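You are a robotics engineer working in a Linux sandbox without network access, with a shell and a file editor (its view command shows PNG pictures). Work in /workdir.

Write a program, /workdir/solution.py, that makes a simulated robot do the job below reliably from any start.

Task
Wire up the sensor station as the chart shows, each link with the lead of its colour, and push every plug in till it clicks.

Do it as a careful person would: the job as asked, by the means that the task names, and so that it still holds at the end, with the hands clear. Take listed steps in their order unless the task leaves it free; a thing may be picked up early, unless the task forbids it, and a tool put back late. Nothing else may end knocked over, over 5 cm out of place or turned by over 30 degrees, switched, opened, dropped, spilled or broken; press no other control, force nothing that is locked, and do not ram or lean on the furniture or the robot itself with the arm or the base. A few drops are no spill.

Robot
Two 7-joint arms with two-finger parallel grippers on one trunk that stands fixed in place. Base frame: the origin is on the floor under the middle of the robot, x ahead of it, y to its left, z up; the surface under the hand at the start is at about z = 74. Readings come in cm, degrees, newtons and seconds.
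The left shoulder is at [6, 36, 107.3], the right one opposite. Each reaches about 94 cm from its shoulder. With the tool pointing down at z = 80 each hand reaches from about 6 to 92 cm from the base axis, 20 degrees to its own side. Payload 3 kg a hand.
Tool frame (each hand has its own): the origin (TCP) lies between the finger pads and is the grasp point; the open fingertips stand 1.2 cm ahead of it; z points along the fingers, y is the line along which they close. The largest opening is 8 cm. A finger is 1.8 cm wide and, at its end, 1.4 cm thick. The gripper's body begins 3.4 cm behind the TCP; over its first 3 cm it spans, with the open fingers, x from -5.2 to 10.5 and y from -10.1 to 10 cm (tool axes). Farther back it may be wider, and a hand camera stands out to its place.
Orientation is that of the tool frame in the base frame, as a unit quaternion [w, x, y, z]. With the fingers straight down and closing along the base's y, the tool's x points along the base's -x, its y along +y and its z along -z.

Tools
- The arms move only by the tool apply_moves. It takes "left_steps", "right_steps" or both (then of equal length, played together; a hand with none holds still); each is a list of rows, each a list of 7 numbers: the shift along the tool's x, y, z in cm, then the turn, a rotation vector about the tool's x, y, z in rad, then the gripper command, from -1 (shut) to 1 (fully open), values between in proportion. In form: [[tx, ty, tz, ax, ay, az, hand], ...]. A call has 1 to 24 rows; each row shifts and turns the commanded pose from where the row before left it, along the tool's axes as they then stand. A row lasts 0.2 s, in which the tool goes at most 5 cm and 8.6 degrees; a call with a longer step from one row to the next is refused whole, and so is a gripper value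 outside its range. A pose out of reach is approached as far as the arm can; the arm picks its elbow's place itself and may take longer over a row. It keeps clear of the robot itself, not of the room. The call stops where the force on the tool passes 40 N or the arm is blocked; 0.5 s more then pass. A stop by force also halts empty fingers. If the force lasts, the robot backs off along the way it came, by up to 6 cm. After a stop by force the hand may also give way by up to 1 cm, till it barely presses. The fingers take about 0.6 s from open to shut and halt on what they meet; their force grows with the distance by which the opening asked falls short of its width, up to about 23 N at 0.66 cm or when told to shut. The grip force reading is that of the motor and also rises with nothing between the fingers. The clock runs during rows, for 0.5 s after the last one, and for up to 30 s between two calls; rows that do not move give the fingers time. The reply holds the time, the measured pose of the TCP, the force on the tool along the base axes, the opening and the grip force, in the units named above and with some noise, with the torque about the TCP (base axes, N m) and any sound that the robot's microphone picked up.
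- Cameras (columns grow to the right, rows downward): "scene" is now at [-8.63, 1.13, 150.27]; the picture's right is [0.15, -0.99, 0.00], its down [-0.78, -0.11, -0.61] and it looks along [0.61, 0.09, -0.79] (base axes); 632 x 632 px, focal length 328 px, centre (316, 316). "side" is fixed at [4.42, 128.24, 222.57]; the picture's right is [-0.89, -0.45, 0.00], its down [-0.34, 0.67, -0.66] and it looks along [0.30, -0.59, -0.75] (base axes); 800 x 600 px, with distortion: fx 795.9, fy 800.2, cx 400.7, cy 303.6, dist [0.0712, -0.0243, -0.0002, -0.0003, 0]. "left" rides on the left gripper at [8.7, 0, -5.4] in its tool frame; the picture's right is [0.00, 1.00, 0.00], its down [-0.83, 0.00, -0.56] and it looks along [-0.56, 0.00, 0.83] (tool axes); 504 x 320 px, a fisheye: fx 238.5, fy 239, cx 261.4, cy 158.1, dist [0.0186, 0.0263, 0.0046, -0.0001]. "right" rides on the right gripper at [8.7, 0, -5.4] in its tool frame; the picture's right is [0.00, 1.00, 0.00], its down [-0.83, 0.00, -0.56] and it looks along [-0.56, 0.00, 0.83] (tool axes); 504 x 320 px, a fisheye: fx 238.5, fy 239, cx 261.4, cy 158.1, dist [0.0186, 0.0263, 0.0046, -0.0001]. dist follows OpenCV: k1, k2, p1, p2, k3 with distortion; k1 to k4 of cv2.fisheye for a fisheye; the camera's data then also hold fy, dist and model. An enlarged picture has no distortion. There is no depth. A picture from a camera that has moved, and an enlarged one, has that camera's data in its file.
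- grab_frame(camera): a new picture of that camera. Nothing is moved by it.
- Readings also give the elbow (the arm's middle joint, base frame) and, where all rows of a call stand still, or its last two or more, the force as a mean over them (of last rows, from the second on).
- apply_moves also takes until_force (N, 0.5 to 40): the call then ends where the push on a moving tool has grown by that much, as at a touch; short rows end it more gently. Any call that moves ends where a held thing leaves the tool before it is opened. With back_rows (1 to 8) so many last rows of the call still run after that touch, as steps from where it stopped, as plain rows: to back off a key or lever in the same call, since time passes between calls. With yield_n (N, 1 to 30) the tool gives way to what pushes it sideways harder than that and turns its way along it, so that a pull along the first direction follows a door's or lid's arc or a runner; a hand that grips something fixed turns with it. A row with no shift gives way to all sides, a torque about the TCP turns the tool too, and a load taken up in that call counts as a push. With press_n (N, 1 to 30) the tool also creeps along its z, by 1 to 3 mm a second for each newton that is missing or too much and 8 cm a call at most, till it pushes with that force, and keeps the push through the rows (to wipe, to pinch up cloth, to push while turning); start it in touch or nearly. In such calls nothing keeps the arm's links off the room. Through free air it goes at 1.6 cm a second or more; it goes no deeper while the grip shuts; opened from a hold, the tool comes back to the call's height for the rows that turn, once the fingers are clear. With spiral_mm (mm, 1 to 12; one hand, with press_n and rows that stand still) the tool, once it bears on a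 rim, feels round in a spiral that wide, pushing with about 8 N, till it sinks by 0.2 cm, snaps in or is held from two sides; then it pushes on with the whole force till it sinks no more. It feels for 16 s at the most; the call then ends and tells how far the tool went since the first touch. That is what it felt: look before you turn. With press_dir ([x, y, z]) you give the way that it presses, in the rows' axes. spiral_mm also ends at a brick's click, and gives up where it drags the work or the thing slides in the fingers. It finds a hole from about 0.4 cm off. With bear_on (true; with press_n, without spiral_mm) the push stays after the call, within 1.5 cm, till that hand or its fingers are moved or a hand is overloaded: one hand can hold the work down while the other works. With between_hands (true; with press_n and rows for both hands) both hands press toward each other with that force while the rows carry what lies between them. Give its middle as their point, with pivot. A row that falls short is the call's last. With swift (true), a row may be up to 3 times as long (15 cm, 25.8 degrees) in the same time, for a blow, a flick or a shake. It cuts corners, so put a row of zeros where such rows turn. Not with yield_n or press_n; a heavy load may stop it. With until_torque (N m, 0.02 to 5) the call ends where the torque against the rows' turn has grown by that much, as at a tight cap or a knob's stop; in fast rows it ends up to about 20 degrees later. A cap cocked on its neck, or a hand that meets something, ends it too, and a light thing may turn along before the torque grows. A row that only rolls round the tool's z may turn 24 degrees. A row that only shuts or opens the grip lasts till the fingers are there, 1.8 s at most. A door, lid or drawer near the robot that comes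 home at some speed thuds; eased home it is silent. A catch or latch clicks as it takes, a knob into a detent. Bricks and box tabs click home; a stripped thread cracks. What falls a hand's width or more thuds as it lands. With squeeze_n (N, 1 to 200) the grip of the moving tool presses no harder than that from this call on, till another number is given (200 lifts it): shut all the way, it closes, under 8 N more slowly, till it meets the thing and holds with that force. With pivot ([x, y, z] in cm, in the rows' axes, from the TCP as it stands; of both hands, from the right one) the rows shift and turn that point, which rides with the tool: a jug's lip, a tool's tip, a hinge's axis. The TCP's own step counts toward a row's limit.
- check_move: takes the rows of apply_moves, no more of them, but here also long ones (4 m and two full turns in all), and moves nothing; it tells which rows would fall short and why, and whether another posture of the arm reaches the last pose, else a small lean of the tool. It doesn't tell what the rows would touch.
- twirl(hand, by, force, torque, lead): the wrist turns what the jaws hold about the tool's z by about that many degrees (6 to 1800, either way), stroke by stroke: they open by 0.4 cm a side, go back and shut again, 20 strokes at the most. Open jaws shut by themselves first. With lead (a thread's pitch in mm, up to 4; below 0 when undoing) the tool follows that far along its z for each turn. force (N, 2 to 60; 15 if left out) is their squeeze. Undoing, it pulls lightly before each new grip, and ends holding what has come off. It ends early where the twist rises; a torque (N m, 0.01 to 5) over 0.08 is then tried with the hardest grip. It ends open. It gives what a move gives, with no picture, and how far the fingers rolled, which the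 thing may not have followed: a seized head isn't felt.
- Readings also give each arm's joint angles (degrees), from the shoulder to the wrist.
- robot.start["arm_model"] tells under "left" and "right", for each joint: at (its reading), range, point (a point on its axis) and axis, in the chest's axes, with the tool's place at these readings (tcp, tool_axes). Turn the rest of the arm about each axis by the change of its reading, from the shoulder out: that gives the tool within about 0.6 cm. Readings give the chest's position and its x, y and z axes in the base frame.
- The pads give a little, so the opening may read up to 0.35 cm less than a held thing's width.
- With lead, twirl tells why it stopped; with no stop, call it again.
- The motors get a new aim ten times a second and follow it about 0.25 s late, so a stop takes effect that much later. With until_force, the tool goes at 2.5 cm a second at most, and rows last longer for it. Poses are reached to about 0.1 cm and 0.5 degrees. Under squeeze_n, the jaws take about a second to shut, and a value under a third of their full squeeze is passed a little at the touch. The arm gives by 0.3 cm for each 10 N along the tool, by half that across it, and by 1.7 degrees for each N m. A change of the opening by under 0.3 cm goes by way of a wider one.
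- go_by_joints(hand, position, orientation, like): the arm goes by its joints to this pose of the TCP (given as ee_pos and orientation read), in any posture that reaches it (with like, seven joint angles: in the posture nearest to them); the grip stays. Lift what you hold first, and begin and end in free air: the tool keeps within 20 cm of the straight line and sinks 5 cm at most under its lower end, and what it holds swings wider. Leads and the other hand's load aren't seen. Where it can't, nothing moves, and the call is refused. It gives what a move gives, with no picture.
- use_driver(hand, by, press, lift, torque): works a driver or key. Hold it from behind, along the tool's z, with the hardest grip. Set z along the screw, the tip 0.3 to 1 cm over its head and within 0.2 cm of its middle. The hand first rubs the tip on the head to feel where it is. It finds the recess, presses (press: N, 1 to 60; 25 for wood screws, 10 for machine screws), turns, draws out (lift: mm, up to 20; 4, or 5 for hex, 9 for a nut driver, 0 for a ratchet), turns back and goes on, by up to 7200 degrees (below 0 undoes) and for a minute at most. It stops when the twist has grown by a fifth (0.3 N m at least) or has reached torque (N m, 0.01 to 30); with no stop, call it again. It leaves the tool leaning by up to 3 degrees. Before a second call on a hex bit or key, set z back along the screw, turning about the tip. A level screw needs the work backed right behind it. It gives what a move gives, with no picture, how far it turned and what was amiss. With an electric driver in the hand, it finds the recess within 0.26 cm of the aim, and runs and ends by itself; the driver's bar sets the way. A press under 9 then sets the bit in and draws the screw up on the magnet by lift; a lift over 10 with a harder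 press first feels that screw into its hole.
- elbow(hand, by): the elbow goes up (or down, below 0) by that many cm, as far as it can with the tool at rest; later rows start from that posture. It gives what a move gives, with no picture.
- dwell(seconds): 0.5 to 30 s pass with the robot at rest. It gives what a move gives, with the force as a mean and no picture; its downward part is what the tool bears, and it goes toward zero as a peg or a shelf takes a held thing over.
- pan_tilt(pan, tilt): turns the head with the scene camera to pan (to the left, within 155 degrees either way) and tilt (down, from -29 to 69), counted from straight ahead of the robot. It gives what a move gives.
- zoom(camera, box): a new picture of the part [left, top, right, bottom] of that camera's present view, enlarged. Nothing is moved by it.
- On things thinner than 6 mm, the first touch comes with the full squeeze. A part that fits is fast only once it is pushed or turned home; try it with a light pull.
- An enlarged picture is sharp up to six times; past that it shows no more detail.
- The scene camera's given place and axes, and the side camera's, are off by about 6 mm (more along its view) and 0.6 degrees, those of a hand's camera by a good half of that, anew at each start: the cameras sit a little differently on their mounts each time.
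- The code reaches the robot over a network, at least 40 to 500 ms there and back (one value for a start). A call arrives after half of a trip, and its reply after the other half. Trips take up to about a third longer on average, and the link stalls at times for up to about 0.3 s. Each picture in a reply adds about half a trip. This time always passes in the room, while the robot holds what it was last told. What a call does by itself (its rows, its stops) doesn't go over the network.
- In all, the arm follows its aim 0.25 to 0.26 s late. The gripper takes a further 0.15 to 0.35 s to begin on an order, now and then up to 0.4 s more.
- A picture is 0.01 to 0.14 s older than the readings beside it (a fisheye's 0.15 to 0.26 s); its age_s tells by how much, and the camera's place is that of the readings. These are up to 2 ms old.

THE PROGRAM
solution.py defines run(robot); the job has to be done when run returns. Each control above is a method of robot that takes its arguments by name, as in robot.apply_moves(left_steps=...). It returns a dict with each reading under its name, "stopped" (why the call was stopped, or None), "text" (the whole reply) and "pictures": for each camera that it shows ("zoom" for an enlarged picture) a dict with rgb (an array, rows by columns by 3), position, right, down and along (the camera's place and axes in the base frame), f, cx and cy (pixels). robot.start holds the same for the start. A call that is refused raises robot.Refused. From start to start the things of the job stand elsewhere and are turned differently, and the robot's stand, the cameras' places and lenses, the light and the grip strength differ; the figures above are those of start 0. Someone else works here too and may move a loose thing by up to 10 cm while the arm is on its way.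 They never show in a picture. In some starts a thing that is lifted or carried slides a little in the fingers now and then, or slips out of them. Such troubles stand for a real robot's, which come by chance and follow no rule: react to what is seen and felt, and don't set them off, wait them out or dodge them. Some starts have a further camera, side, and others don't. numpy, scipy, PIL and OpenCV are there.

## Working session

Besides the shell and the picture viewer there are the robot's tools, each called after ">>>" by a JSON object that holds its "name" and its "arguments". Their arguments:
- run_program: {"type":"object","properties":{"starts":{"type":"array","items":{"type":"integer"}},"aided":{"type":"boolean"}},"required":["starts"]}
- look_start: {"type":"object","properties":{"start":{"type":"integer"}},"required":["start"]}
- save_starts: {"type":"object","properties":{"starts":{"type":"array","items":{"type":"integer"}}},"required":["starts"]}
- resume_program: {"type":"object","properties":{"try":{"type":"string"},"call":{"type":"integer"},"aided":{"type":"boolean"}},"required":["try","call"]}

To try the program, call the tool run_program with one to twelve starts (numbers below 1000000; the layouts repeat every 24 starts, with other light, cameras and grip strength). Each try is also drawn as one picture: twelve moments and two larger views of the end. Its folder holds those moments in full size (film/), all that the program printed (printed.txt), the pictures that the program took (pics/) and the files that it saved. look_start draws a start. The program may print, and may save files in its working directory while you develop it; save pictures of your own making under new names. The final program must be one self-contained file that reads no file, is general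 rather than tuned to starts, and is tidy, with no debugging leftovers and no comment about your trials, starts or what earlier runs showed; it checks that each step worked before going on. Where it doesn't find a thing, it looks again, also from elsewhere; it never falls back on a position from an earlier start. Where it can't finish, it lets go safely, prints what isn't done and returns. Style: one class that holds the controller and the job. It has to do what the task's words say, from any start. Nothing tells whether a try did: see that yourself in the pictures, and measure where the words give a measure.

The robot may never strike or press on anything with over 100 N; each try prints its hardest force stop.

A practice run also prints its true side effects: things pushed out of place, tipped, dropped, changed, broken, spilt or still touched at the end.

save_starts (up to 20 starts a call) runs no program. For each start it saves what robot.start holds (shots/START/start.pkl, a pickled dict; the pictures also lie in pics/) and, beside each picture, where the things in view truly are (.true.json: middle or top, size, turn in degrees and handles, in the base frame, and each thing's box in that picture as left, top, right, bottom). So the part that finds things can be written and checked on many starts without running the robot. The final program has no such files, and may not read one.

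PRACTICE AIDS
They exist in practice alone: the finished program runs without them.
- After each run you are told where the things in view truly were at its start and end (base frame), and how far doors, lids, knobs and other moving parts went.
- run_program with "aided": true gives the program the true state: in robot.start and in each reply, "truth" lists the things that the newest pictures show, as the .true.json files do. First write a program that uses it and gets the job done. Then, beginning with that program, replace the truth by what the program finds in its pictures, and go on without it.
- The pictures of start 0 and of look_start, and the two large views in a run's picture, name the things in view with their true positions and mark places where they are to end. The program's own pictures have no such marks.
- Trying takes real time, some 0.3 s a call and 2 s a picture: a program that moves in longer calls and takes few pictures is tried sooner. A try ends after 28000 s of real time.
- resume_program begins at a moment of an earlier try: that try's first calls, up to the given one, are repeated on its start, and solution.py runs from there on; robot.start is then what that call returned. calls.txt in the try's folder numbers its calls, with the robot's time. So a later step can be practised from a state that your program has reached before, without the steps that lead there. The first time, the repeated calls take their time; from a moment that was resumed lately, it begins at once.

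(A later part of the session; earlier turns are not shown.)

>>> {"name": "run_program", "arguments": {"starts": [72,66,103,115,25,37,44,45,46,47,40,75], "aided": true}}

```text
start 72: the program ran to its end; ended at 905 s after 327 calls; force stops 0; side effects: io green a on the floor; io green b on the floor; picture: runs/024_start72/film.png
truly, at the start (base frame, cm): orange lead middle [53.9, 57.6, 74.2]; orange plug middle [67.6, 58.3, 74.7], turned 84.0 degrees; orange plug middle [67.1, 54.0, 74.7], turned 84.0 degrees; grey lead middle [69.8, 42.9, 74.3]; grey plug middle [81.8, 49.5, 74.7], turned 110.0 degrees; grey plug middle [83.3, 45.4, 74.7], turned 109.0 degrees; purple lead middle [70.2, -26.0, 74.3]; purple plug middle [82.1, -19.1, 74.7], turned 113.0 degrees; purple plug middle [83.7, -23.1, 74.7], turned 110.0 degrees; green lead middle [61.5, -34.7, 74.3]; green plug middle [74.8, -32.6, 74.7], turned 94.0 degrees; green plug middle [75.0, -34.1, 74.7], turned 97.0 degrees
truly, at the end (base frame, cm): orange lead middle [56.2, 22.8, 76.4]; orange plug middle [67.3, 33.0, 78.0], turned 91.0 degrees; orange plug middle [67.3, 12.6, 78.0], turned -90.0 degrees; grey lead middle [54.9, 20.4, 75.5]; grey plug middle [67.3, 25.5, 78.1], turned 90.0 degrees; grey plug middle [67.3, 17.8, 78.0], turned -90.0 degrees; purple lead middle [55.1, -0.8, 75.8]; purple plug middle [67.3, -5.5, 78.0], turned -90.0 degrees; purple plug middle [67.3, 2.2, 78.0], turned -88.0 degrees; green lead middle [35.4, 43.8, 0.4]; green plug middle [43.7, 27.4, 0.8], turned 17.0 degrees; green plug middle [27.4, 35.7, 0.8], turned 8.0 degrees
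Not done: there is no way to take hold of the remaining leads. Links of the chart not wired, counted from the top: [4].
plugged [1, 2, 4, 5, 6, 7] drags 6 anew 0 picks 6 presses 6 t 904.4 real 1473

start 66: the program ran to its end; ended at 923 s after 343 calls; force stops 0; side effects: none; picture: runs/024_start66/film.png
truly, at the start (base frame, cm): orange lead middle [55.1, 68.7, 74.2]; orange plug middle [68.2, 64.7, 74.7], turned 64.0 degrees; orange plug middle [66.3, 60.8, 74.7], turned 64.0 degrees; grey lead middle [64.8, 57.7, 74.3]; grey plug middle [78.1, 53.6, 74.7], turned 59.0 degrees; grey plug middle [75.8, 49.8, 74.7], turned 59.0 degrees; purple lead middle [58.8, -7.7, 74.3]; purple plug middle [71.9, -11.7, 74.7], turned 64.0 degrees; purple plug middle [69.9, -15.7, 74.7], turned 64.0 degrees; green lead middle [75.9, -16.2, 74.3]; green plug middle [88.0, -11.4, 74.7], turned 64.0 degrees; green plug middle [86.0, -15.4, 74.7], turned 64.0 degrees
truly, at the end (base frame, cm): orange lead middle [55.0, 32.7, 76.7]; orange plug middle [67.3, 22.6, 78.0], turned 92.0 degrees; orange plug middle [67.3, 43.0, 78.1], turned -90.0 degrees; grey lead middle [54.9, 30.8, 76.0]; grey plug middle [67.3, 35.5, 78.1], turned 91.0 degrees; grey plug middle [67.3, 27.8, 78.0], turned 89.0 degrees; purple lead middle [60.9, 15.2, 76.7]; purple plug middle [67.3, 4.5, 78.0], turned -90.0 degrees; purple plug middle [67.3, 12.2, 78.0], turned 90.0 degrees; green lead middle [58.5, 9.3, 76.8]; green plug middle [67.3, -3.0, 78.0], turned 91.0 degrees; green plug middle [67.3, 17.4, 77.9], turned -90.0 degrees
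The station is wired as the chart shows; every plug has clicked.
plugged [0, 1, 2, 3, 4, 5, 6, 7] drags 5 anew 0 picks 11 presses 8 t 920.9 real 1515

start 103: the program ran to its end; ended at 732 s after 300 calls; force stops 1, the hardest at 40 N; side effects: none; picture: runs/024_start103/film.png
truly, at the start (base frame, cm): orange lead middle [68.7, 45.7, 74.3]; orange plug middle [78.6, 55.1, 74.7], turned 120.0 degrees; orange plug middle [81.2, 51.5, 74.7], turned 126.0 degrees; grey lead middle [60.8, 43.3, 74.5]; grey plug middle [75.3, 43.5, 74.8], turned 83.0 degrees; grey plug middle [72.8, 37.3, 74.7], turned 82.0 degrees; purple lead middle [76.7, -21.0, 74.3]; purple plug middle [88.1, -16.3, 74.7], turned 91.0 degrees; purple plug middle [91.6, -20.2, 74.7], turned 100.0 degrees; green lead middle [75.0, -28.4, 74.4]; green plug middle [87.8, -33.6, 74.7], turned 60.0 degrees; green plug middle [85.5, -37.3, 74.7], turned 58.0 degrees; wiring chart middle [94.4, 10.0, 95.3], turned -90.0 degrees
truly, at the end (base frame, cm): orange lead middle [56.4, 22.8, 76.2]; orange plug middle [67.3, 33.0, 78.0], turned 91.0 degrees; orange plug middle [67.3, 12.7, 78.1], turned -92.0 degrees; grey lead middle [60.4, 26.7, 77.1]; grey plug middle [67.3, 25.5, 78.0], turned 90.0 degrees; grey plug middle [67.3, 17.9, 77.8], turned -92.0 degrees; purple lead middle [54.8, -2.5, 75.3]; purple plug middle [67.3, -5.5, 78.0], turned -90.0 degrees; purple plug middle [67.3, 2.2, 77.9], turned 90.0 degrees; green lead middle [56.6, -2.2, 75.9]; green plug middle [67.3, 7.5, 78.0], turned -91.0 degrees; green plug middle [67.3, -13.0, 78.0], turned 90.0 degrees
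The station is wired as the chart shows; every plug has clicked.
plugged [0, 1, 2, 3, 4, 5, 6, 7] drags 4 anew 0 picks 8 presses 9 t 731.5 real 1393

start 115: the program ran to its end; ended at 761 s after 312 calls; force stops 0; side effects: io grey a on the floor; io grey b on the floor; picture: runs/024_start115/film.png
truly, at the start (base frame, cm): orange lead middle [59.2, 46.5, 74.3]; orange plug middle [68.7, 56.4, 74.7], turned 127.0 degrees; orange plug middle [71.4, 52.9, 74.7], turned 127.0 degrees; grey lead middle [78.7, 40.7, 74.3]; grey plug middle [92.4, 42.3, 74.7], turned 88.0 degrees; grey plug middle [92.2, 37.9, 74.7], turned 87.0 degrees; purple lead middle [75.2, -28.1, 74.4]; purple plug middle [86.8, -20.4, 74.7], turned 112.0 degrees; purple plug middle [88.3, -24.5, 74.7], turned 118.0 degrees; green lead middle [75.6, -35.1, 74.6]; green plug middle [89.3, -34.2, 74.7], turned -85.0 degrees; green plug middle [88.3, -38.3, 74.8], turned -107.0 degrees
truly, at the end (base frame, cm): orange lead middle [56.4, 22.5, 76.5]; orange plug middle [67.3, 33.0, 78.0], turned 90.0 degrees; orange plug middle [67.3, 12.6, 78.1], turned -89.0 degrees; grey lead middle [44.5, 50.8, 0.3]; grey plug middle [30.3, 45.3, 0.8], turned -90.0 degrees; grey plug middle [33.7, 63.0, 0.8], turned -128.0 degrees; purple lead middle [60.2, 5.1, 76.5]; purple plug middle [67.3, -5.5, 78.0], turned -90.0 degrees; purple plug middle [67.3, 2.2, 78.1], turned 90.0 degrees; green lead middle [56.7, -2.1, 76.2]; green plug middle [67.3, -13.0, 78.0], turned -90.0 degrees; green plug middle [67.3, 7.4, 78.0], turned 91.0 degrees
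Not done: there is no way to take hold of the remaining leads. Links of the chart not wired, counted from the top: [2].
plugged [0, 1, 2, 3, 4, 7] drags 5 anew 0 picks 6 presses 6 t 760.7 real 1341

start 25: the program ran to its end; ended at 692 s after 260 calls; force stops 0; side effects: none; picture: runs/024_start25/film.png
truly, at the start (base frame, cm): orange lead middle [58.2, 46.6, 74.3]; orange plug middle [71.8, 48.6, 74.7], turned 89.0 degrees; orange plug middle [71.8, 44.2, 74.7], turned 89.0 degrees; grey lead middle [79.6, 29.3, 74.3]; grey plug middle [92.1, 33.5, 74.7], turned 111.0 degrees; grey plug middle [93.6, 29.3, 74.7], turned 111.0 degrees; purple lead middle [58.4, -36.4, 74.3]; purple plug middle [71.6, -32.3, 74.7], turned 98.0 degrees; purple plug middle [72.2, -36.7, 74.7], turned 98.0 degrees; green lead middle [67.5, -49.0, 74.3]; green plug middle [79.5, -42.3, 74.7], turned 110.0 degrees; green plug middle [81.0, -46.4, 74.7], turned 110.0 degrees
truly, at the end (base frame, cm): orange lead middle [56.3, 12.7, 76.3]; orange plug middle [67.3, 23.0, 78.0], turned 90.0 degrees; orange plug middle [67.3, 2.6, 78.0], turned -90.0 degrees; grey lead middle [54.9, 10.2, 75.7]; grey plug middle [67.3, 7.8, 78.0], turned 90.0 degrees; grey plug middle [67.3, 15.5, 78.0], turned -90.0 degrees; purple lead middle [54.8, -9.6, 76.1]; purple plug middle [67.3, -15.5, 78.0], turned -90.0 degrees; purple plug middle [67.3, -7.8, 78.0], turned 99.0 degrees; green lead middle [56.5, -12.5, 75.8]; green plug middle [67.3, -2.6, 78.0], turned 94.0 degrees; green plug middle [67.3, -22.9, 77.9], turned 87.0 degrees
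The station is wired as the chart shows; every plug has clicked.
plugged [0, 1, 2, 3, 4, 5, 6, 7] drags 2 anew 0 picks 8 presses 8 t 689.8 real 1172

start 37: the program ran to its end; ended at 1308 s after 465 calls; force stops 0; side effects: none; picture: runs/024_start37/film.png
truly, at the start (base frame, cm): orange lead middle [76.0, 55.8, 74.3]; orange plug middle [87.9, 60.2, 74.7], turned 118.0 degrees; orange plug middle [90.0, 56.3, 74.7], turned 118.0 degrees; grey lead middle [66.2, 50.7, 74.3]; grey plug middle [79.9, 50.0, 74.7], turned 78.0 degrees; grey plug middle [79.0, 45.7, 74.7], turned 78.0 degrees; purple lead middle [57.2, -14.5, 74.3]; purple plug middle [70.7, -11.8, 74.7], turned 91.0 degrees; purple plug middle [70.8, -16.1, 74.7], turned 92.0 degrees; green lead middle [76.2, -18.7, 74.3]; green plug middle [90.1, -17.4, 74.7], turned 68.0 degrees; green plug middle [88.5, -21.5, 74.7], turned 68.0 degrees
truly, at the end (base frame, cm): orange lead middle [58.2, 25.4, 75.6]; orange plug middle [67.3, 17.6, 77.9], turned -90.0 degrees; orange plug middle [67.3, 37.9, 77.9], turned 93.0 degrees; grey lead middle [57.8, 21.1, 77.0]; grey plug middle [67.3, 22.8, 78.0], turned 90.0 degrees; grey plug middle [67.3, 30.5, 78.0], turned -90.0 degrees; purple lead middle [57.0, 7.1, 76.6]; purple plug middle [67.3, -0.5, 78.1], turned -93.0 degrees; purple plug middle [67.3, 7.2, 78.0], turned 86.0 degrees; green lead middle [63.4, 1.5, 77.0]; green plug middle [67.3, -8.0, 78.0], turned -89.0 degrees; green plug middle [67.3, 12.4, 78.0], turned 90.0 degrees
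The station is wired as the chart shows; every plug has clicked.
plugged [0, 1, 2, 3, 4, 5, 6, 7] drags 10 anew 3 picks 8 presses 11 t 1307.2 real 2373

start 44: the program ran to its end; ended at 759 s after 321 calls; force stops 0; side effects: none; picture: runs/024_start44/film.png
truly, at the start (base frame, cm): orange lead middle [81.7, 43.6, 74.3]; orange plug middle [92.7, 41.9, 74.7], turned 105.0 degrees; orange plug middle [93.9, 37.6, 74.7], turned 105.0 degrees; grey lead middle [64.5, 38.9, 74.3]; grey plug middle [77.8, 42.7, 74.7], turned 97.0 degrees; grey plug middle [78.3, 38.3, 74.7], turned 97.0 degrees; purple lead middle [70.4, -24.0, 74.3]; purple plug middle [83.2, -19.0, 74.7], turned 102.0 degrees; purple plug middle [84.1, -23.4, 74.7], turned 102.0 degrees; green lead middle [60.6, -37.4, 74.3]; green plug middle [73.6, -32.9, 74.7], turned 100.0 degrees; green plug middle [74.3, -37.3, 74.7], turned 100.0 degrees
truly, at the end (base frame, cm): orange lead middle [58.6, 21.0, 76.7]; orange plug middle [67.3, 33.0, 78.0], turned 90.0 degrees; orange plug middle [67.3, 12.6, 78.0], turned -89.0 degrees; grey lead middle [55.4, 19.4, 76.0]; grey plug middle [67.3, 17.8, 78.0], turned 90.0 degrees; grey plug middle [67.3, 25.5, 78.0], turned -90.0 degrees; purple lead middle [55.4, 0.7, 76.1]; purple plug middle [67.3, -5.5, 78.0], turned -89.0 degrees; purple plug middle [67.3, 2.2, 78.0], turned 90.0 degrees; green lead middle [57.6, -2.8, 76.8]; green plug middle [67.3, 7.4, 78.0], turned 90.0 degrees; green plug middle [67.3, -13.0, 78.0], turned 90.0 degrees
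The station is wired as the chart shows; every plug has clicked.
plugged [0, 1, 2, 3, 4, 5, 6, 7] drags 3 anew 0 picks 9 presses 11 t 758.1 real 1378

start 45: the program ran to its end; ended at 875 s after 323 calls; force stops 0; side effects: none; picture: runs/024_start45/film.png
truly, at the start (base frame, cm): orange lead middle [79.7, 41.8, 74.3]; orange plug middle [93.2, 44.3, 74.7], turned 91.0 degrees; orange plug middle [93.2, 40.0, 74.7], turned 91.0 degrees; grey lead middle [64.2, 41.7, 74.4]; grey plug middle [76.8, 47.6, 74.7], turned 105.0 degrees; grey plug middle [77.9, 42.3, 74.8], turned 103.0 degrees; purple lead middle [75.4, -29.1, 74.3]; purple plug middle [84.7, -19.0, 74.7], turned 128.0 degrees; purple plug middle [87.4, -22.5, 74.7], turned 128.0 degrees; green lead middle [59.6, -37.8, 74.3]; green plug middle [72.4, -32.8, 74.8], turned 102.0 degrees; green plug middle [73.3, -37.1, 74.7], turned 102.0 degrees
truly, at the end (base frame, cm): orange lead middle [56.5, 22.3, 76.6]; orange plug middle [67.3, 12.6, 78.0], turned 84.0 degrees; orange plug middle [67.3, 33.0, 78.0], turned -90.0 degrees; grey lead middle [55.5, 19.0, 76.2]; grey plug middle [67.3, 17.8, 78.0], turned 91.0 degrees; grey plug middle [67.3, 25.5, 78.0], turned -90.0 degrees; purple lead middle [55.1, -2.7, 75.8]; purple plug middle [67.3, 2.2, 78.0], turned -90.0 degrees; purple plug middle [67.3, -5.5, 77.9], turned -90.0 degrees; green lead middle [56.7, -2.9, 76.0]; green plug middle [67.3, 7.4, 77.9], turned -89.0 degrees; green plug middle [67.3, -13.0, 78.0], turned -89.0 degrees
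The station is wired as the chart shows; every plug has clicked.
plugged [0, 1, 2, 3, 4, 5, 6, 7] drags 4 anew 1 picks 8 presses 9 t 873.5 real 1522

start 46: the program ran to its end; ended at 912 s after 330 calls; force stops 0; side effects: none; picture: runs/024_start46/film.png
truly, at the start (base frame, cm): orange lead middle [75.1, 54.6, 74.3]; orange plug middle [88.7, 52.9, 74.7], turned 73.0 degrees; orange plug middle [87.4, 48.7, 74.7], turned 73.0 degrees; grey lead middle [60.9, 37.2, 74.3]; grey plug middle [72.8, 44.3, 74.7], turned 112.0 degrees; grey plug middle [74.4, 40.1, 74.7], turned 112.0 degrees; purple lead middle [67.8, -18.7, 74.3]; purple plug middle [81.6, -19.9, 74.7], turned 77.0 degrees; purple plug middle [80.5, -24.1, 74.7], turned 75.0 degrees; green lead middle [80.2, -34.7, 74.3]; green plug middle [92.7, -29.1, 74.7], turned 104.0 degrees; green plug middle [93.8, -33.4, 74.7], turned 104.0 degrees; wiring chart middle [94.4, 10.0, 95.3], turned -90.0 degrees
truly, at the end (base frame, cm): orange lead middle [56.6, 22.9, 75.9]; orange plug middle [67.3, 12.6, 78.0], turned 89.0 degrees; orange plug middle [67.3, 33.0, 78.0], turned 90.0 degrees; grey lead middle [55.4, 19.2, 76.3]; grey plug middle [67.3, 17.8, 78.0], turned 90.0 degrees; grey plug middle [67.3, 25.5, 77.9], turned -90.0 degrees; purple lead middle [55.8, 1.1, 75.5]; purple plug middle [67.4, -5.5, 78.0], turned -90.0 degrees; purple plug middle [67.3, 2.2, 77.9], turned -92.0 degrees; green lead middle [57.2, -3.0, 75.9]; green plug middle [67.3, 7.4, 78.0], turned 91.0 degrees; green plug middle [67.3, -13.0, 78.0], turned 90.0 degrees
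The station is wired as the chart shows; every plug has clicked.
plugged [0, 1, 2, 3, 4, 5, 6, 7] drags 5 anew 0 picks 8 presses 8 t 910.0 real 1495

start 47: the program ran to its end; ended at 781 s after 309 calls; force stops 0; side effects: none; picture: runs/024_start47/film.png
truly, at the start (base frame, cm): orange lead middle [60.3, 50.2, 74.3]; orange plug middle [72.8, 44.5, 74.7], turned 57.0 degrees; orange plug middle [70.4, 40.8, 74.7], turned 57.0 degrees; grey lead middle [62.2, 32.4, 74.3]; grey plug middle [75.9, 31.9, 74.7], turned 79.0 degrees; grey plug middle [75.1, 27.6, 74.7], turned 79.0 degrees; purple lead middle [65.7, -33.9, 74.3]; purple plug middle [79.0, -30.7, 74.7], turned 94.0 degrees; purple plug middle [79.3, -35.1, 74.7], turned 94.0 degrees; green lead middle [80.1, -37.3, 74.3]; green plug middle [93.8, -36.9, 74.7], turned 56.0 degrees; green plug middle [91.4, -40.5, 74.7], turned 56.0 degrees
truly, at the end (base frame, cm): orange lead middle [61.2, 12.5, 76.0]; orange plug middle [72.3, 23.0, 77.9], turned 90.0 degrees; orange plug middle [72.3, 2.6, 78.0], turned 91.0 degrees; grey lead middle [60.6, 8.3, 76.0]; grey plug middle [72.3, 7.8, 78.0], turned 91.0 degrees; grey plug middle [72.3, 15.5, 78.0], turned -90.0 degrees; purple lead middle [60.7, -8.5, 76.2]; purple plug middle [72.3, -7.8, 78.0], turned -90.0 degrees; purple plug middle [72.2, -15.4, 77.9], turned 89.0 degrees; green lead middle [61.4, -12.1, 77.2]; green plug middle [72.3, -23.0, 78.0], turned 90.0 degrees; green plug middle [72.3, -2.6, 78.0], turned -90.0 degrees
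The station is wired as the chart shows; every plug has clicked.
plugged [0, 1, 2, 3, 4, 5, 6, 7] drags 4 anew 0 picks 8 presses 8 t 780.6 real 1468

start 40: the program ran to its end; ended at 1132 s after 414 calls; force stops 0; side effects: io green a on the floor; io green b on the floor; picture: runs/024_start40/film.png
truly, at the start (base frame, cm): orange lead middle [76.5, 48.5, 74.3]; orange plug middle [88.9, 54.6, 74.7], turned 110.0 degrees; orange plug middle [90.0, 50.3, 74.7], turned 103.0 degrees; grey lead middle [77.5, 39.9, 74.3]; grey plug middle [91.1, 42.6, 74.7], turned 93.0 degrees; grey plug middle [91.1, 38.0, 74.7], turned 88.0 degrees; purple lead middle [72.1, -19.9, 74.3]; purple plug middle [85.8, -19.0, 74.7], turned 85.0 degrees; purple plug middle [85.4, -23.4, 74.7], turned 85.0 degrees; green lead middle [57.9, -35.8, 74.3]; green plug middle [69.9, -29.0, 74.7], turned 110.0 degrees; green plug middle [71.4, -33.2, 74.7], turned 110.0 degrees
truly, at the end (base frame, cm): orange lead middle [57.2, 21.8, 75.9]; orange plug middle [67.3, 12.6, 78.0], turned 101.0 degrees; orange plug middle [67.3, 33.0, 78.0], turned -90.0 degrees; grey lead middle [54.8, 21.8, 75.6]; grey plug middle [67.3, 17.8, 78.0], turned 90.0 degrees; grey plug middle [67.3, 25.5, 78.0], turned -90.0 degrees; purple lead middle [55.7, 0.9, 76.3]; purple plug middle [67.4, -5.5, 78.0], turned -90.0 degrees; purple plug middle [67.3, 2.2, 78.0], turned 90.0 degrees; green lead middle [43.0, -39.5, 3.7]; green plug middle [37.5, -51.2, 0.8], turned -27.0 degrees; green plug middle [49.9, -40.1, 0.8], turned 95.0 degrees
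Not done: there is no way to take hold of the remaining leads. Links of the chart not wired, counted from the top: [4].
plugged [1, 2, 4, 5, 6, 7] drags 11 anew 0 picks 6 presses 6 t 1131.4 real 1925

start 75: the program ran to its end; ended at 1134 s after 401 calls; force stops 1, the hardest at 40 N; side effects: io green a on the floor; io green b on the floor; picture: runs/024_start75/film.png
truly, at the start (base frame, cm): orange lead middle [72.3, 56.5, 74.3]; orange plug middle [84.3, 63.1, 74.7], turned 110.0 degrees; orange plug middle [85.8, 59.0, 74.7], turned 109.0 degrees; grey lead middle [77.6, 44.4, 74.3]; grey plug middle [89.8, 49.2, 74.7], turned 115.0 degrees; grey plug middle [91.6, 45.2, 74.7], turned 115.0 degrees; purple lead middle [77.6, -13.6, 76.1]; purple plug middle [89.5, -8.3, 74.7], turned 103.0 degrees; purple plug middle [90.5, -12.5, 74.7], turned 103.0 degrees; green lead middle [62.6, -19.5, 74.3]; green plug middle [75.5, -24.0, 74.7], turned 61.0 degrees; green plug middle [73.4, -27.9, 74.7], turned 61.0 degrees; wiring chart middle [94.4, 15.0, 95.3], turned -90.0 degrees
truly, at the end (base frame, cm): orange lead middle [56.3, 27.6, 76.2]; orange plug middle [67.3, 38.0, 77.9], turned 91.0 degrees; orange plug middle [67.3, 17.6, 78.0], turned -90.0 degrees; grey lead middle [57.7, 21.6, 77.0]; grey plug middle [67.3, 30.5, 78.0], turned 90.0 degrees; grey plug middle [67.3, 22.8, 78.0], turned -90.0 degrees; purple lead middle [57.0, 1.4, 76.6]; purple plug middle [67.3, 7.2, 78.0], turned 90.0 degrees; purple plug middle [67.3, -0.5, 78.0], turned 90.0 degrees; green lead middle [23.4, 71.2, 0.3]; green plug middle [6.4, 83.0, 0.8], turned -115.0 degrees; green plug middle [35.1, 78.9, 0.8], turned 173.0 degrees
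Not done: there is no way to take hold of the remaining leads. Links of the chart not wired, counted from the top: [4].
plugged [1, 2, 4, 5, 6, 7] drags 10 anew 0 picks 8 presses 6 t 1133.5 real 1877
```

```bash
cd /workdir && ls && ls runs 2>/dev/null | tail -20; python3 tmp/st.py 024_start72 024_start115 024_start40 024_start75
```

```text
__pycache__
build.sh
pics
runs
shots
solution.py
src
src_014
src_018
src_019
src_024
start0
tmp
023_start13
023_start14
023_start2
023_start22
023_start4
023_start6
023_start8
023_start9
024_start103
024_start115
024_start25
024_start37
024_start40
024_start44
024_start45
024_start46
024_start47
024_start66
024_start72
024_start75
== 024_start72
#35 v1 PLUG 1 L (82 50 20) g1.37 P
#61 v3 PLUG 1 L (77 55 32) g1.39 P
#84 v5 PLUG 0 L (68 59 -6) g1.41 P
#110 v7 PLUG 0 L (82 59 21) g1.35 P
#134 v9 relay 3 R (63 -36 0 3) (76 -41 117 0 34) (60 -7 0 3) g0.35
#153 v11 relay 3 R (59 -8 -15 3) (86 -39 118 0 34) (60 -10 0 3) g0.32
#173 v13 relay 2 R (61 -16 1 3) (88 -38 109 0 26) (61 -22 0 3) g0.35
#193 v15 relay 2 R (64 -28 -14 3) (88 -43 113 0 30) (64 -28 0 3) g0.33
#212 v17 relay 3 L (57 -11 35 3) (83 59 117 0 34) (58 30 0 3) g0.29
#234 v19 PLUG 2 R (78 -39 -13) g1.37 P
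#258 v21 PLUG 2 R (70 -37 -62) g1.39 P
#280 v23 relay 3 L (53 33 -29 3) (80 61 112 0 28) (58 35 0 3) g0.24 STOP:the held thing left the tool; the comman lost(w0.0)
#296 v25 hands <thud, thud, thud, thud>
#313 v32 hands
== 024_start115
#35 v1 relay 1 L (68 41 -83 28) (82 60 104 75 28) (59 46 75 28) g0.28 <thud, thud, thud>
#57 v3 PLUG 0 L (69 56 36) g1.35 P
#83 v5 PLUG 0 L (77 54 22) g1.38 P
#108 v7 relay 2 R (84 -27 27 3) (79 -39 125 0 42) (61 1 0 3) g0.33
#129 v9 relay 2 R (56 -4 50 3) (76 -41 120 0 36) (60 -5 0 3) g0.32
#150 v11 PLUG 2 R (67 -29 -43) g1.4 P
#174 v13 PLUG 2 R (77 -31 8) g1.4 P
#194 v15 relay 3 R (84 -30 -47 15) (76 -42 121 0 38) (59 -4 0 15) g0.38
#215 v17 relay 3 R (54 -6 2 3) (87 -40 104 0 20) (64 -26 0 3) g0.33
#233 v19 PLUG 3 R (75 -32 -40) g1.38 P
#257 v21 PLUG 3 R (72 -41 -75) g1.38 P
#280 v23 hands
#297 v30 hands
== 024_start40
#36 v1 relay 2 R (65 -22 4 28) (88 -40 110 0 28) (65 -26 0 28) g0.26
#55 v3 relay 2 R (64 -27 16 3) (80 -40 108 0 24) (60 -18 0 3) g0.31
#75 v5 relay 0 L (84 53 20 15) (79 62 125 0 42) (61 22 0 15) g0.38
#95 v7 relay 0 L (58 29 -31 3) (86 59 118 0 34) (60 30 0 3) g0.27
#114 v9 PLUG 0 L (73 49 28) g1.42 pitch4.50 P
#136 v11 PLUG 0 L (72 60 60) g1.36 P
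#160 v13 relay 2 R (62 -26 -11 3) (88 -43 115 0 32) (63 -28 0 3) g0.28
#179 v15 relay 1 L (68 41 -90 28) (82 58 105 75 28) (58 43 75 28) g0.29
#200 v17 PLUG 1 L (68 66 73) g1.36 P
#222 v19 PLUG 1 L (85 53 27) g1.4 P
#244 v21 relay 3 R (56 -39 33 3) (76 -43 116 0 32) (61 -10 0 3) g0.34
#263 v23 relay 3 R (60 -12 -18 3) (86 -36 120 0 36) (59 -6 0 3) g0.32
#283 v25 relay 3 R (56 -6 32 3) (86 -36 117 0 34) (61 -8 0 3) g0.36
#302 v27 relay 3 R (57 -20 -5 3) (88 -36 112 0 28) (59 -18 0 3) g0.32
#322 v29 relay 2 R (61 -41 10 3) (88 -36 112 0 28) (59 -18 0 3) g0.35
#342 v31 PLUG 2 R (69 -29 20) <thud, thud, thud> g1.38 P
#365 v33 PLUG 2 R (81 -30 -33) g1.37 P
#383 v35 hands
#400 v42 hands
== 024_start75
#35 v1 relay 2 R (70 -16 51 28) (82 -38 106 -75 28) (58 -23 -75 28) g!2.05
#47 v3 relay 2 R (70 -16 64 28) (82 -38 106 -75 28) (58 -23 -75 28) g0.24 STOP:the force on the tool passed its limit a
#67 v5 relay 2 R (58 -22 81 3) (87 -38 106 0 22) (63 -23 0 3) g0.28
#85 v7 PLUG 0 L (84 63 18) g1.33 P
#105 v9 PLUG 0 L (72 62 29) g1.38 pitch4.50 P
#128 v11 relay 1 L (67 44 -75 28) (82 63 106 75 28) (58 48 75 28) g0.27
#149 v13 relay 1 L (68 53 5 3) (83 66 117 0 34) (58 38 0 3) g0.28
#169 v15 relay 1 L (57 38 -14 15) (76 63 115 0 32) (61 31 0 15) g0.27
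#189 v17 PLUG 3 R (73 -27 -33)
#195 v19 relay 3 L (61 -20 -19 15) (76 64 116 0 32) (61 30 0 15) g0.26
#218 v21 relay 3 L (54 33 -13 3) (80 63 113 0 30) (57 37 0 3) g0.32
#236 v23 PLUG 1 L (70 55 47)
#242 v25 PLUG 1 L (70 55 47) g1.37 P <thud, thud>
#266 v27 PLUG 1 L (64 50 -14) g1.35 P
#286 v29 relay 2 R (69 -25 -37 3) (83 -31 113 0 30) (60 -5 0 3) g0.32
#305 v31 relay 2 R (63 -16 -5 15) (86 -36 118 0 34) (60 -7 0 15) g0.33
#325 v33 PLUG 2 R (75 -24 -19) g1.38 P
#350 v35 PLUG 2 R (60 -19 -65) g1.36 P
#368 v37 hands
#385 v44 hands
```

```bash
cd /workdir && cat src/a_head.py src/b_motion.py src/c_camera.py
```

```text
"""Wires the sensor station as its chart shows.

Lengths are in cm and angles in degrees, in the base frame unless said otherwise.
The station frame has u into the sockets, v along their row to the left, and z up.
"""
import contextlib

import cv2
import numpy as np
from scipy.optimize import least_squares, linear_sum_assignment
from scipy.spatial import ConvexHull
from scipy.spatial.transform import Rotation

HANDS = ("left", "right")
SIDE = {"left": 1, "right": -1}
UP = np.array([0.0, 0.0, 1.0])
BENCH_Z = 74.0
SOCKET_RISE = 4.0            # of a socket over the bench; refined by the survey
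HOLE_R, RING_R = 0.5, 1.05   # a socket's dark hole and its metal ring

# A plug along its axis, from its middle: tail, coloured body, metal sleeve, pin.
TAIL, SHOULDER, SLEEVE, FRONT, TIP = -2.75, -1.55, 0.5, 1.75, 2.75
PLUG_R, PIN_R, CABLE_R = 0.75, 0.45, 0.23
PLUG_LENGTH = TIP - TAIL
LEAD_LENGTH = 57.0           # from tip to tip
# Spots on and round a plug: along its axis, across the line of sight, toward the camera.
PLUG_SPOTS = {part: np.array(spots) for part, spots in {
    "body": [(s, a, b) for s in (-1.5, -0.9, -0.3, 0.2) for a, b in ((-0.55, 0.5), (0, 0.75), (0.55, 0.5))],
    "tail": [(s, 0, 0.2) for s in (-2.2, -2.7, -3.2, -3.8)],
    "metal": [(s, a, b) for s in (0.85, 1.45) for a, b in ((-0.5, 0.5), (0, 0.7), (0.5, 0.5))] + [(2.3, 0, 0.3)],
    "beside": [(s, a, 0) for s in (-1.3, -0.4, 0.5, 1.4) for a in (-1.0, 1.0)],
    "ahead": [(2.6, -0.7, 0), (2.6, 0.7, 0), (3.9, -0.25, 0), (3.9, 0.25, 0)],
    "behind": [(s, a, 0) for s in (-2.7, -3.4) for a in (-0.65, 0.65)],
}.items()}
PLUG_WEIGHTS = (0.4, 0.15, 0.25, 0.2, 0.15, 0.1)
PLUG_SURE = 0.75

# The hand as boxes in the tool's axes: fingers, their roots, body, bulge, camera, wrist.
HAND_BOXES = (((-0.9, -2.7, -1.0), (0.9, 2.7, 1.2)), ((-1.5, -5.0, -3.4), (1.5, 5.0, -1.0)),
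              ((-3.2, -10.2, -10.0), (3.2, 10.2, -3.4)), ((-5.2, -2.5, -8.0), (-3.2, 2.5, -4.2)),
              ((7.0, -2.0, -7.0), (10.5, 2.0, -3.9)), ((-5.5, -5.5, -28.0), (5.5, 5.5, -10.0)))
LEEWAY = 0.7                 # the least distance that it keeps from the station
FINGER = 1.4                 # its thickness
TOUCH = 1.42                 # the TCP's height when the fingertips touch the bench
PLUG_TILT = 17.0             # the fingers lean this far toward the plug's tip
PLUG_HOLD = -0.85            # the TCP's place along the plug
PLUG_GAP, CABLE_GAP = 2.4, 2.0
HOVER = 7.5                  # from this high over a grasp the hand looks at it
HANG = 51.0                  # a lead held by one plug hangs down this far
STAND_OFF = 7.5              # of the TCP from the sockets while it travels along them
PARK_JOINTS = [-10.0, -44.0, -28.0, 150.0, -20.0, 72.0, -25.0]    # with the elbow up and back
MAP_STEP = 0.1
MOST_STEPS = 26


class Wiring:
    """The controller and the job."""

    def __init__(self, robot):
        self.robot = robot
        self.state = robot.start
        self.gap = {hand: 8.0 for hand in HANDS}
        self.sounds = []
        self.lenses = {hand: self.hand_lens(hand) for hand in HANDS}
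        self.mount_error = {camera: np.zeros(6) for camera in HANDS + ("scene",)}
        self.shoulder = {hand: np.array([6.0, 36.0 * SIDE[hand], 107.3]) for hand in HANDS}
        self.hand_points = np.vstack([self.box_points(*box) for box in HAND_BOXES])
        self.bench = BENCH_Z
        self.edges = None
        self.bench_tint = None
        self.sockets = None
        self.links = []
        self.plugged = set()     # sockets whose plug has clicked
        self.doubtful = set()    # sockets that may hold a plug that isn't home
        self.misses = []         # where grasps have been tried
        self.relaid = []         # the leads that have been laid out anew, once for each time
        self.parked = set()

    # ------------------------------------------------------------------ motion

    @staticmethod
    def unit(v):
        return v / np.maximum(np.linalg.norm(v, axis=-1, keepdims=True), 1e-9)

    @staticmethod
    def heading(yaw):
        yaw = np.radians(yaw)
        return np.stack([np.cos(yaw), np.sin(yaw), np.zeros_like(yaw)], -1)

    @staticmethod
    def bearing(v):
        return np.degrees(np.arctan2(v[..., 1], v[..., 0]))

    @staticmethod
    def wrap(angle):
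        return (angle + 180.0) % 360.0 - 180.0

    @classmethod
    def tool_axes(cls, yaw, tilt):
        """The tool's axes as columns: fingers down, leaning by tilt toward the heading yaw."""
        yaw, tilt = np.broadcast_arrays(np.asarray(yaw, float), np.radians(tilt))
        ahead, tilt = cls.heading(yaw), tilt[..., None]
        z = ahead * np.sin(tilt) - UP * np.cos(tilt)
        y = np.cross(UP, ahead)
        return np.stack([np.cross(y, z), y, z], -1)

    def pose(self, hand):
        w, x, y, z = self.state[hand + "_orientation"]
        return np.array(self.state[hand + "_ee_pos"]), Rotation.from_quat([x, y, z, w]).as_matrix()

    def stance(self, hand):
        """The TCP, the yaw and the tilt as they are now."""
        place, axes = self.pose(hand)
        yaw = self.wrap(self.bearing(axes[:, 1]) - 90.0)
        return place, yaw, np.degrees(np.arcsin(axes[:, 2] @ self.heading(yaw)))

    def width(self, hand):
        return self.state[hand + "_gripper_width"]

    def call(self, control, **arguments):
        """Uses one of the robot's controls and keeps the sounds that it reports."""
        reply = getattr(self.robot, control)(**arguments)
        sounds = [line for line in reply["text"].splitlines() if line.startswith("heard")]
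        self.sounds += sounds
        if any("pop" in sound for sound in sounds):    # some plug has left its catch
            self.doubtful |= self.plugged
        return reply

    def play(self, hand, steps, **options):
        """Runs the steps (shift and turn); returns why they were stopped, if they were."""
        grip = self.gap[hand] / 4.0 - 1.0
        rows = [[float(x) for x in step] + [grip] for step in steps]
        self.parked.discard(hand)
        for first in range(0, len(rows), 24):
            self.state = self.call("apply_moves", **{hand + "_steps": rows[first:first + 24]}, **options)
            if self.state["stopped"]:
                break
        return self.state["stopped"]

    def heard(self, sound, since):
        return any(sound in line for line in self.sounds[since:])

    def move(self, hand, *stances, step=4.8, rest=0, **options):
        """Goes in straight lines through the stances (place, yaw, tilt)."""
        place, axes = self.pose(hand)
        start = self.stance(hand)
        steps = []
        for goal in stances:
            turn = np.hypot(goal[1] - start[1], goal[2] - start[2])
            count = int(max(1, np.ceil(np.linalg.norm(goal[0] - start[0]) / step), np.ceil(turn / 7.0)))
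            for share in np.arange(1, count + 1) / count:
                there, yaw, tilt = (a + share * (np.asarray(b) - a) for a, b in zip(start, goal))
                turned = self.tool_axes(yaw, tilt)
                twist = Rotation.from_matrix(axes.T @ turned).as_rotvec()
                twist *= min(1.0, 0.148 / max(np.linalg.norm(twist), 1e-9))
                steps.append(np.r_[axes.T @ (there - place), twist])
                place, axes = there, axes @ Rotation.from_rotvec(twist).as_matrix()
            start = goal
        return self.play(hand, steps + [np.zeros(6)] * rest, **options)

    def shift(self, hand, by, step=4.0, **options):
        """Shifts the tool without turning it."""
        count = int(max(1, np.ceil(np.linalg.norm(by) / step)))
        return self.play(hand, [np.r_[self.pose(hand)[1].T @ by / count, 0, 0, 0]] * count, **options)

    def settle(self, hand, goal, within=0.1):
        """Takes out what the arm is off from a stance in free air."""
        for _ in range(3):
            if np.linalg.norm(goal[0] - self.pose(hand)[0]) < within:
                break
            self.move(hand, (goal[0] + 0.25 * (self.pose(hand)[0] - goal[0]), *goal[1:]))
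        return np.linalg.norm(goal[0] - self.pose(hand)[0]) < 0.5

    def set_gap(self, hand, gap):
        self.gap[hand] = gap
        self.play(hand, [np.zeros(6)] * 5)

    def travel(self, hand, goal, **options):
        """Takes the empty hand to a stance, high over the station's modules."""
        place, yaw, tilt = self.stance(hand)
        height = self.bench + 17.0
        way = []
        if np.linalg.norm((goal[0] - place)[:2]) > 4.0 or abs(goal[1] - yaw) > 15.0:
            way.append((np.r_[place[:2], max(place[2], height)], yaw, tilt))
            way.append((np.r_[goal[0][:2], max(goal[0][2], height)], *goal[1:]))
        return self.move(hand, *way, goal, **options)

    def park(self):
        """Takes both arms out of the scene camera's view of the bench."""
        for hand in HANDS:
            if hand in self.parked:
                continue
            place, yaw, tilt = self.stance(hand)
            home = np.array([30.0, 60.0 * SIDE[hand], 110.0])
            self.move(hand, (np.r_[place[:2], max(place[2], self.bench + 17.0)], yaw, tilt), (home, 0.0, 0.0))
            if np.abs(np.subtract(self.state[hand + "_joint angles"], PARK_JOINTS)).max() > 35.0:
                with contextlib.suppress(self.robot.Refused):
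                    self.state = self.call("go_by_joints", hand=hand, position=home.tolist(),
                                           orientation=[0.0, 0.0, 1.0, 0.0], like=PARK_JOINTS)
            self.parked.add(hand)

    def spare_reach(self, hand, place, yaw, tilt):
        """How far stances lie within the arm's reach; below 0 where they don't."""
        arm = place - 21.0 * self.tool_axes(yaw, tilt)[..., 2] - self.shoulder[hand]
        axis = self.tool_axes(yaw, tilt)[..., 2]
        along = np.sum(arm * axis, -1)
        across = np.linalg.norm(arm - along[..., None] * axis, axis=-1)
        outward = SIDE[hand] * (yaw - self.bearing(arm))
        return np.minimum(69.8 - np.hypot(along, across - 8.8), 0.2 * (105.0 - np.maximum(outward, -outward - 40.0)))

    # ----------------------------------------------------------------- cameras

    @staticmethod
    def camera_axes(picture):
        return np.stack([picture["right"], picture["down"], picture["along"]], -1)

    @classmethod
    def corrected(cls, picture, error):
        """The picture with its camera shifted and turned by an error given in the camera's axes."""
        axes = cls.camera_axes(picture)
        right, down, along = (axes @ Rotation.from_rotvec(error[3:]).as_matrix()).T
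        return dict(picture, position=picture["position"] + axes @ error[:3], right=right, down=down, along=along)

    @classmethod
    def project(cls, picture, points):
        local = (np.asarray(points, float) - picture["position"]) @ cls.camera_axes(picture)
        if picture.get("model") == "fisheye":
            radius = np.maximum(np.linalg.norm(local[..., :2], axis=-1), 1e-9)
            angle = np.arctan2(radius, local[..., 2])
            scale = angle * np.polyval(np.r_[picture["dist"][::-1], 1.0], angle ** 2) / radius
        else:
            scale = 1.0 / np.maximum(local[..., 2], 1e-3)
        return local[..., :2] * scale[..., None] * picture["f"] + [picture["cx"], picture["cy"]]

    @staticmethod
    def sample(image, pixels, outside=0.0):
        """The image's values at pixels given as (column, row) in the last axis."""
        flat = np.clip(pixels.reshape(-1, 2), -1e4, 1e4).astype(np.float32) - 0.5
        padded = np.vstack([flat, np.zeros((-len(flat) % 1024, 2), np.float32)]).reshape(-1, 1024, 2)
        values = cv2.remap(image, padded, None, cv2.INTER_LINEAR, borderValue=(outside,) * 4)
        return values.reshape(-1, *image.shape[2:])[:len(flat)].reshape(*pixels.shape[:-1], *image.shape[2:])

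    @classmethod
    def colours_at(cls, pictures, points):
        """The colours of points, each from the picture that has it most central; NaN where none has it."""
        colours = np.full(points.shape, np.nan, np.float32)
        best = np.full(points.shape[:-1], 0.497)
        for picture in pictures:
            pixels = cls.project(picture, points)
            offside = np.abs(pixels / picture["rgb"].shape[1::-1] - 0.5).max(-1)
            better = offside < best
            colours[better] = cls.sample(picture["rgb"].astype(np.float32), pixels)[better]
            best = np.minimum(best, offside)
        return colours

    @staticmethod
    def plane(corner, right, down, size, step):
        """A grid of points on a plane, as rows and columns."""
        columns, rows = (np.arange(round(length / step)) * step for length in size)
        return corner + columns[None, :, None] * right + rows[:, None, None] * down

    def hand_lens(self, hand):
        """The hand's camera in the tool's own axes."""
        lens = dict(self.state["pictures"][hand])
        place, axes = self.pose(hand)
        lens["position"] = lens["position"] - place
        return dict(lens, **{key: axes.T @ lens[key] for key in ("position", "right", "down", "along")})

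    def turn_head(self, pan, tilt):
        self.call("pan_tilt", pan=pan, tilt=tilt)
        self.lenses["scene"] = self.call("grab_frame", camera="scene")["pictures"]["scene"]

    def zoom(self, camera, points):
        """An enlarged picture that takes in the points."""
        lens, free_side = self.lenses[camera], -UP
        if camera in HANDS:
            place, axes = self.pose(camera)
            points = (np.asarray(points) - place) @ axes
            free_side = axes @ [0.68, 0.0, 0.73]    # the fingers hide what lies on the other side
        pixels = self.project(lens, points).reshape(-1, 2)
        size = np.array(lens["rgb"].shape[1::-1])
        half = np.clip(np.ptp(pixels, axis=0).max() / 2, size.max() / 12, size.min() / 2)
        middle = np.clip((pixels.min(0) + pixels.max(0)) / 2, half, size - half)
        box = [int(x) for x in np.r_[middle - half, middle + half]]
        picture = self.call("zoom", camera=camera, box=box)["pictures"]["zoom"]
        return self.corrected({**picture, "free side": free_side}, self.mount_error[camera])

    def aim(self, hand, target, yaw, tilt, distance, elevation):
        """The stance from which the hand's camera sees the target from this far and this high."""
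        elevation = np.radians(elevation)
        eye = target + distance * (UP * np.sin(elevation) - self.heading(yaw) * np.cos(elevation))
        return eye - self.tool_axes(yaw, tilt) @ self.lenses[hand]["position"], yaw, tilt

    @staticmethod
    def corners(middle, *half):
        return np.asarray(middle) + np.array(half) * (np.indices((2, 2, 2)).reshape(3, -1).T * 2 - 1)
```

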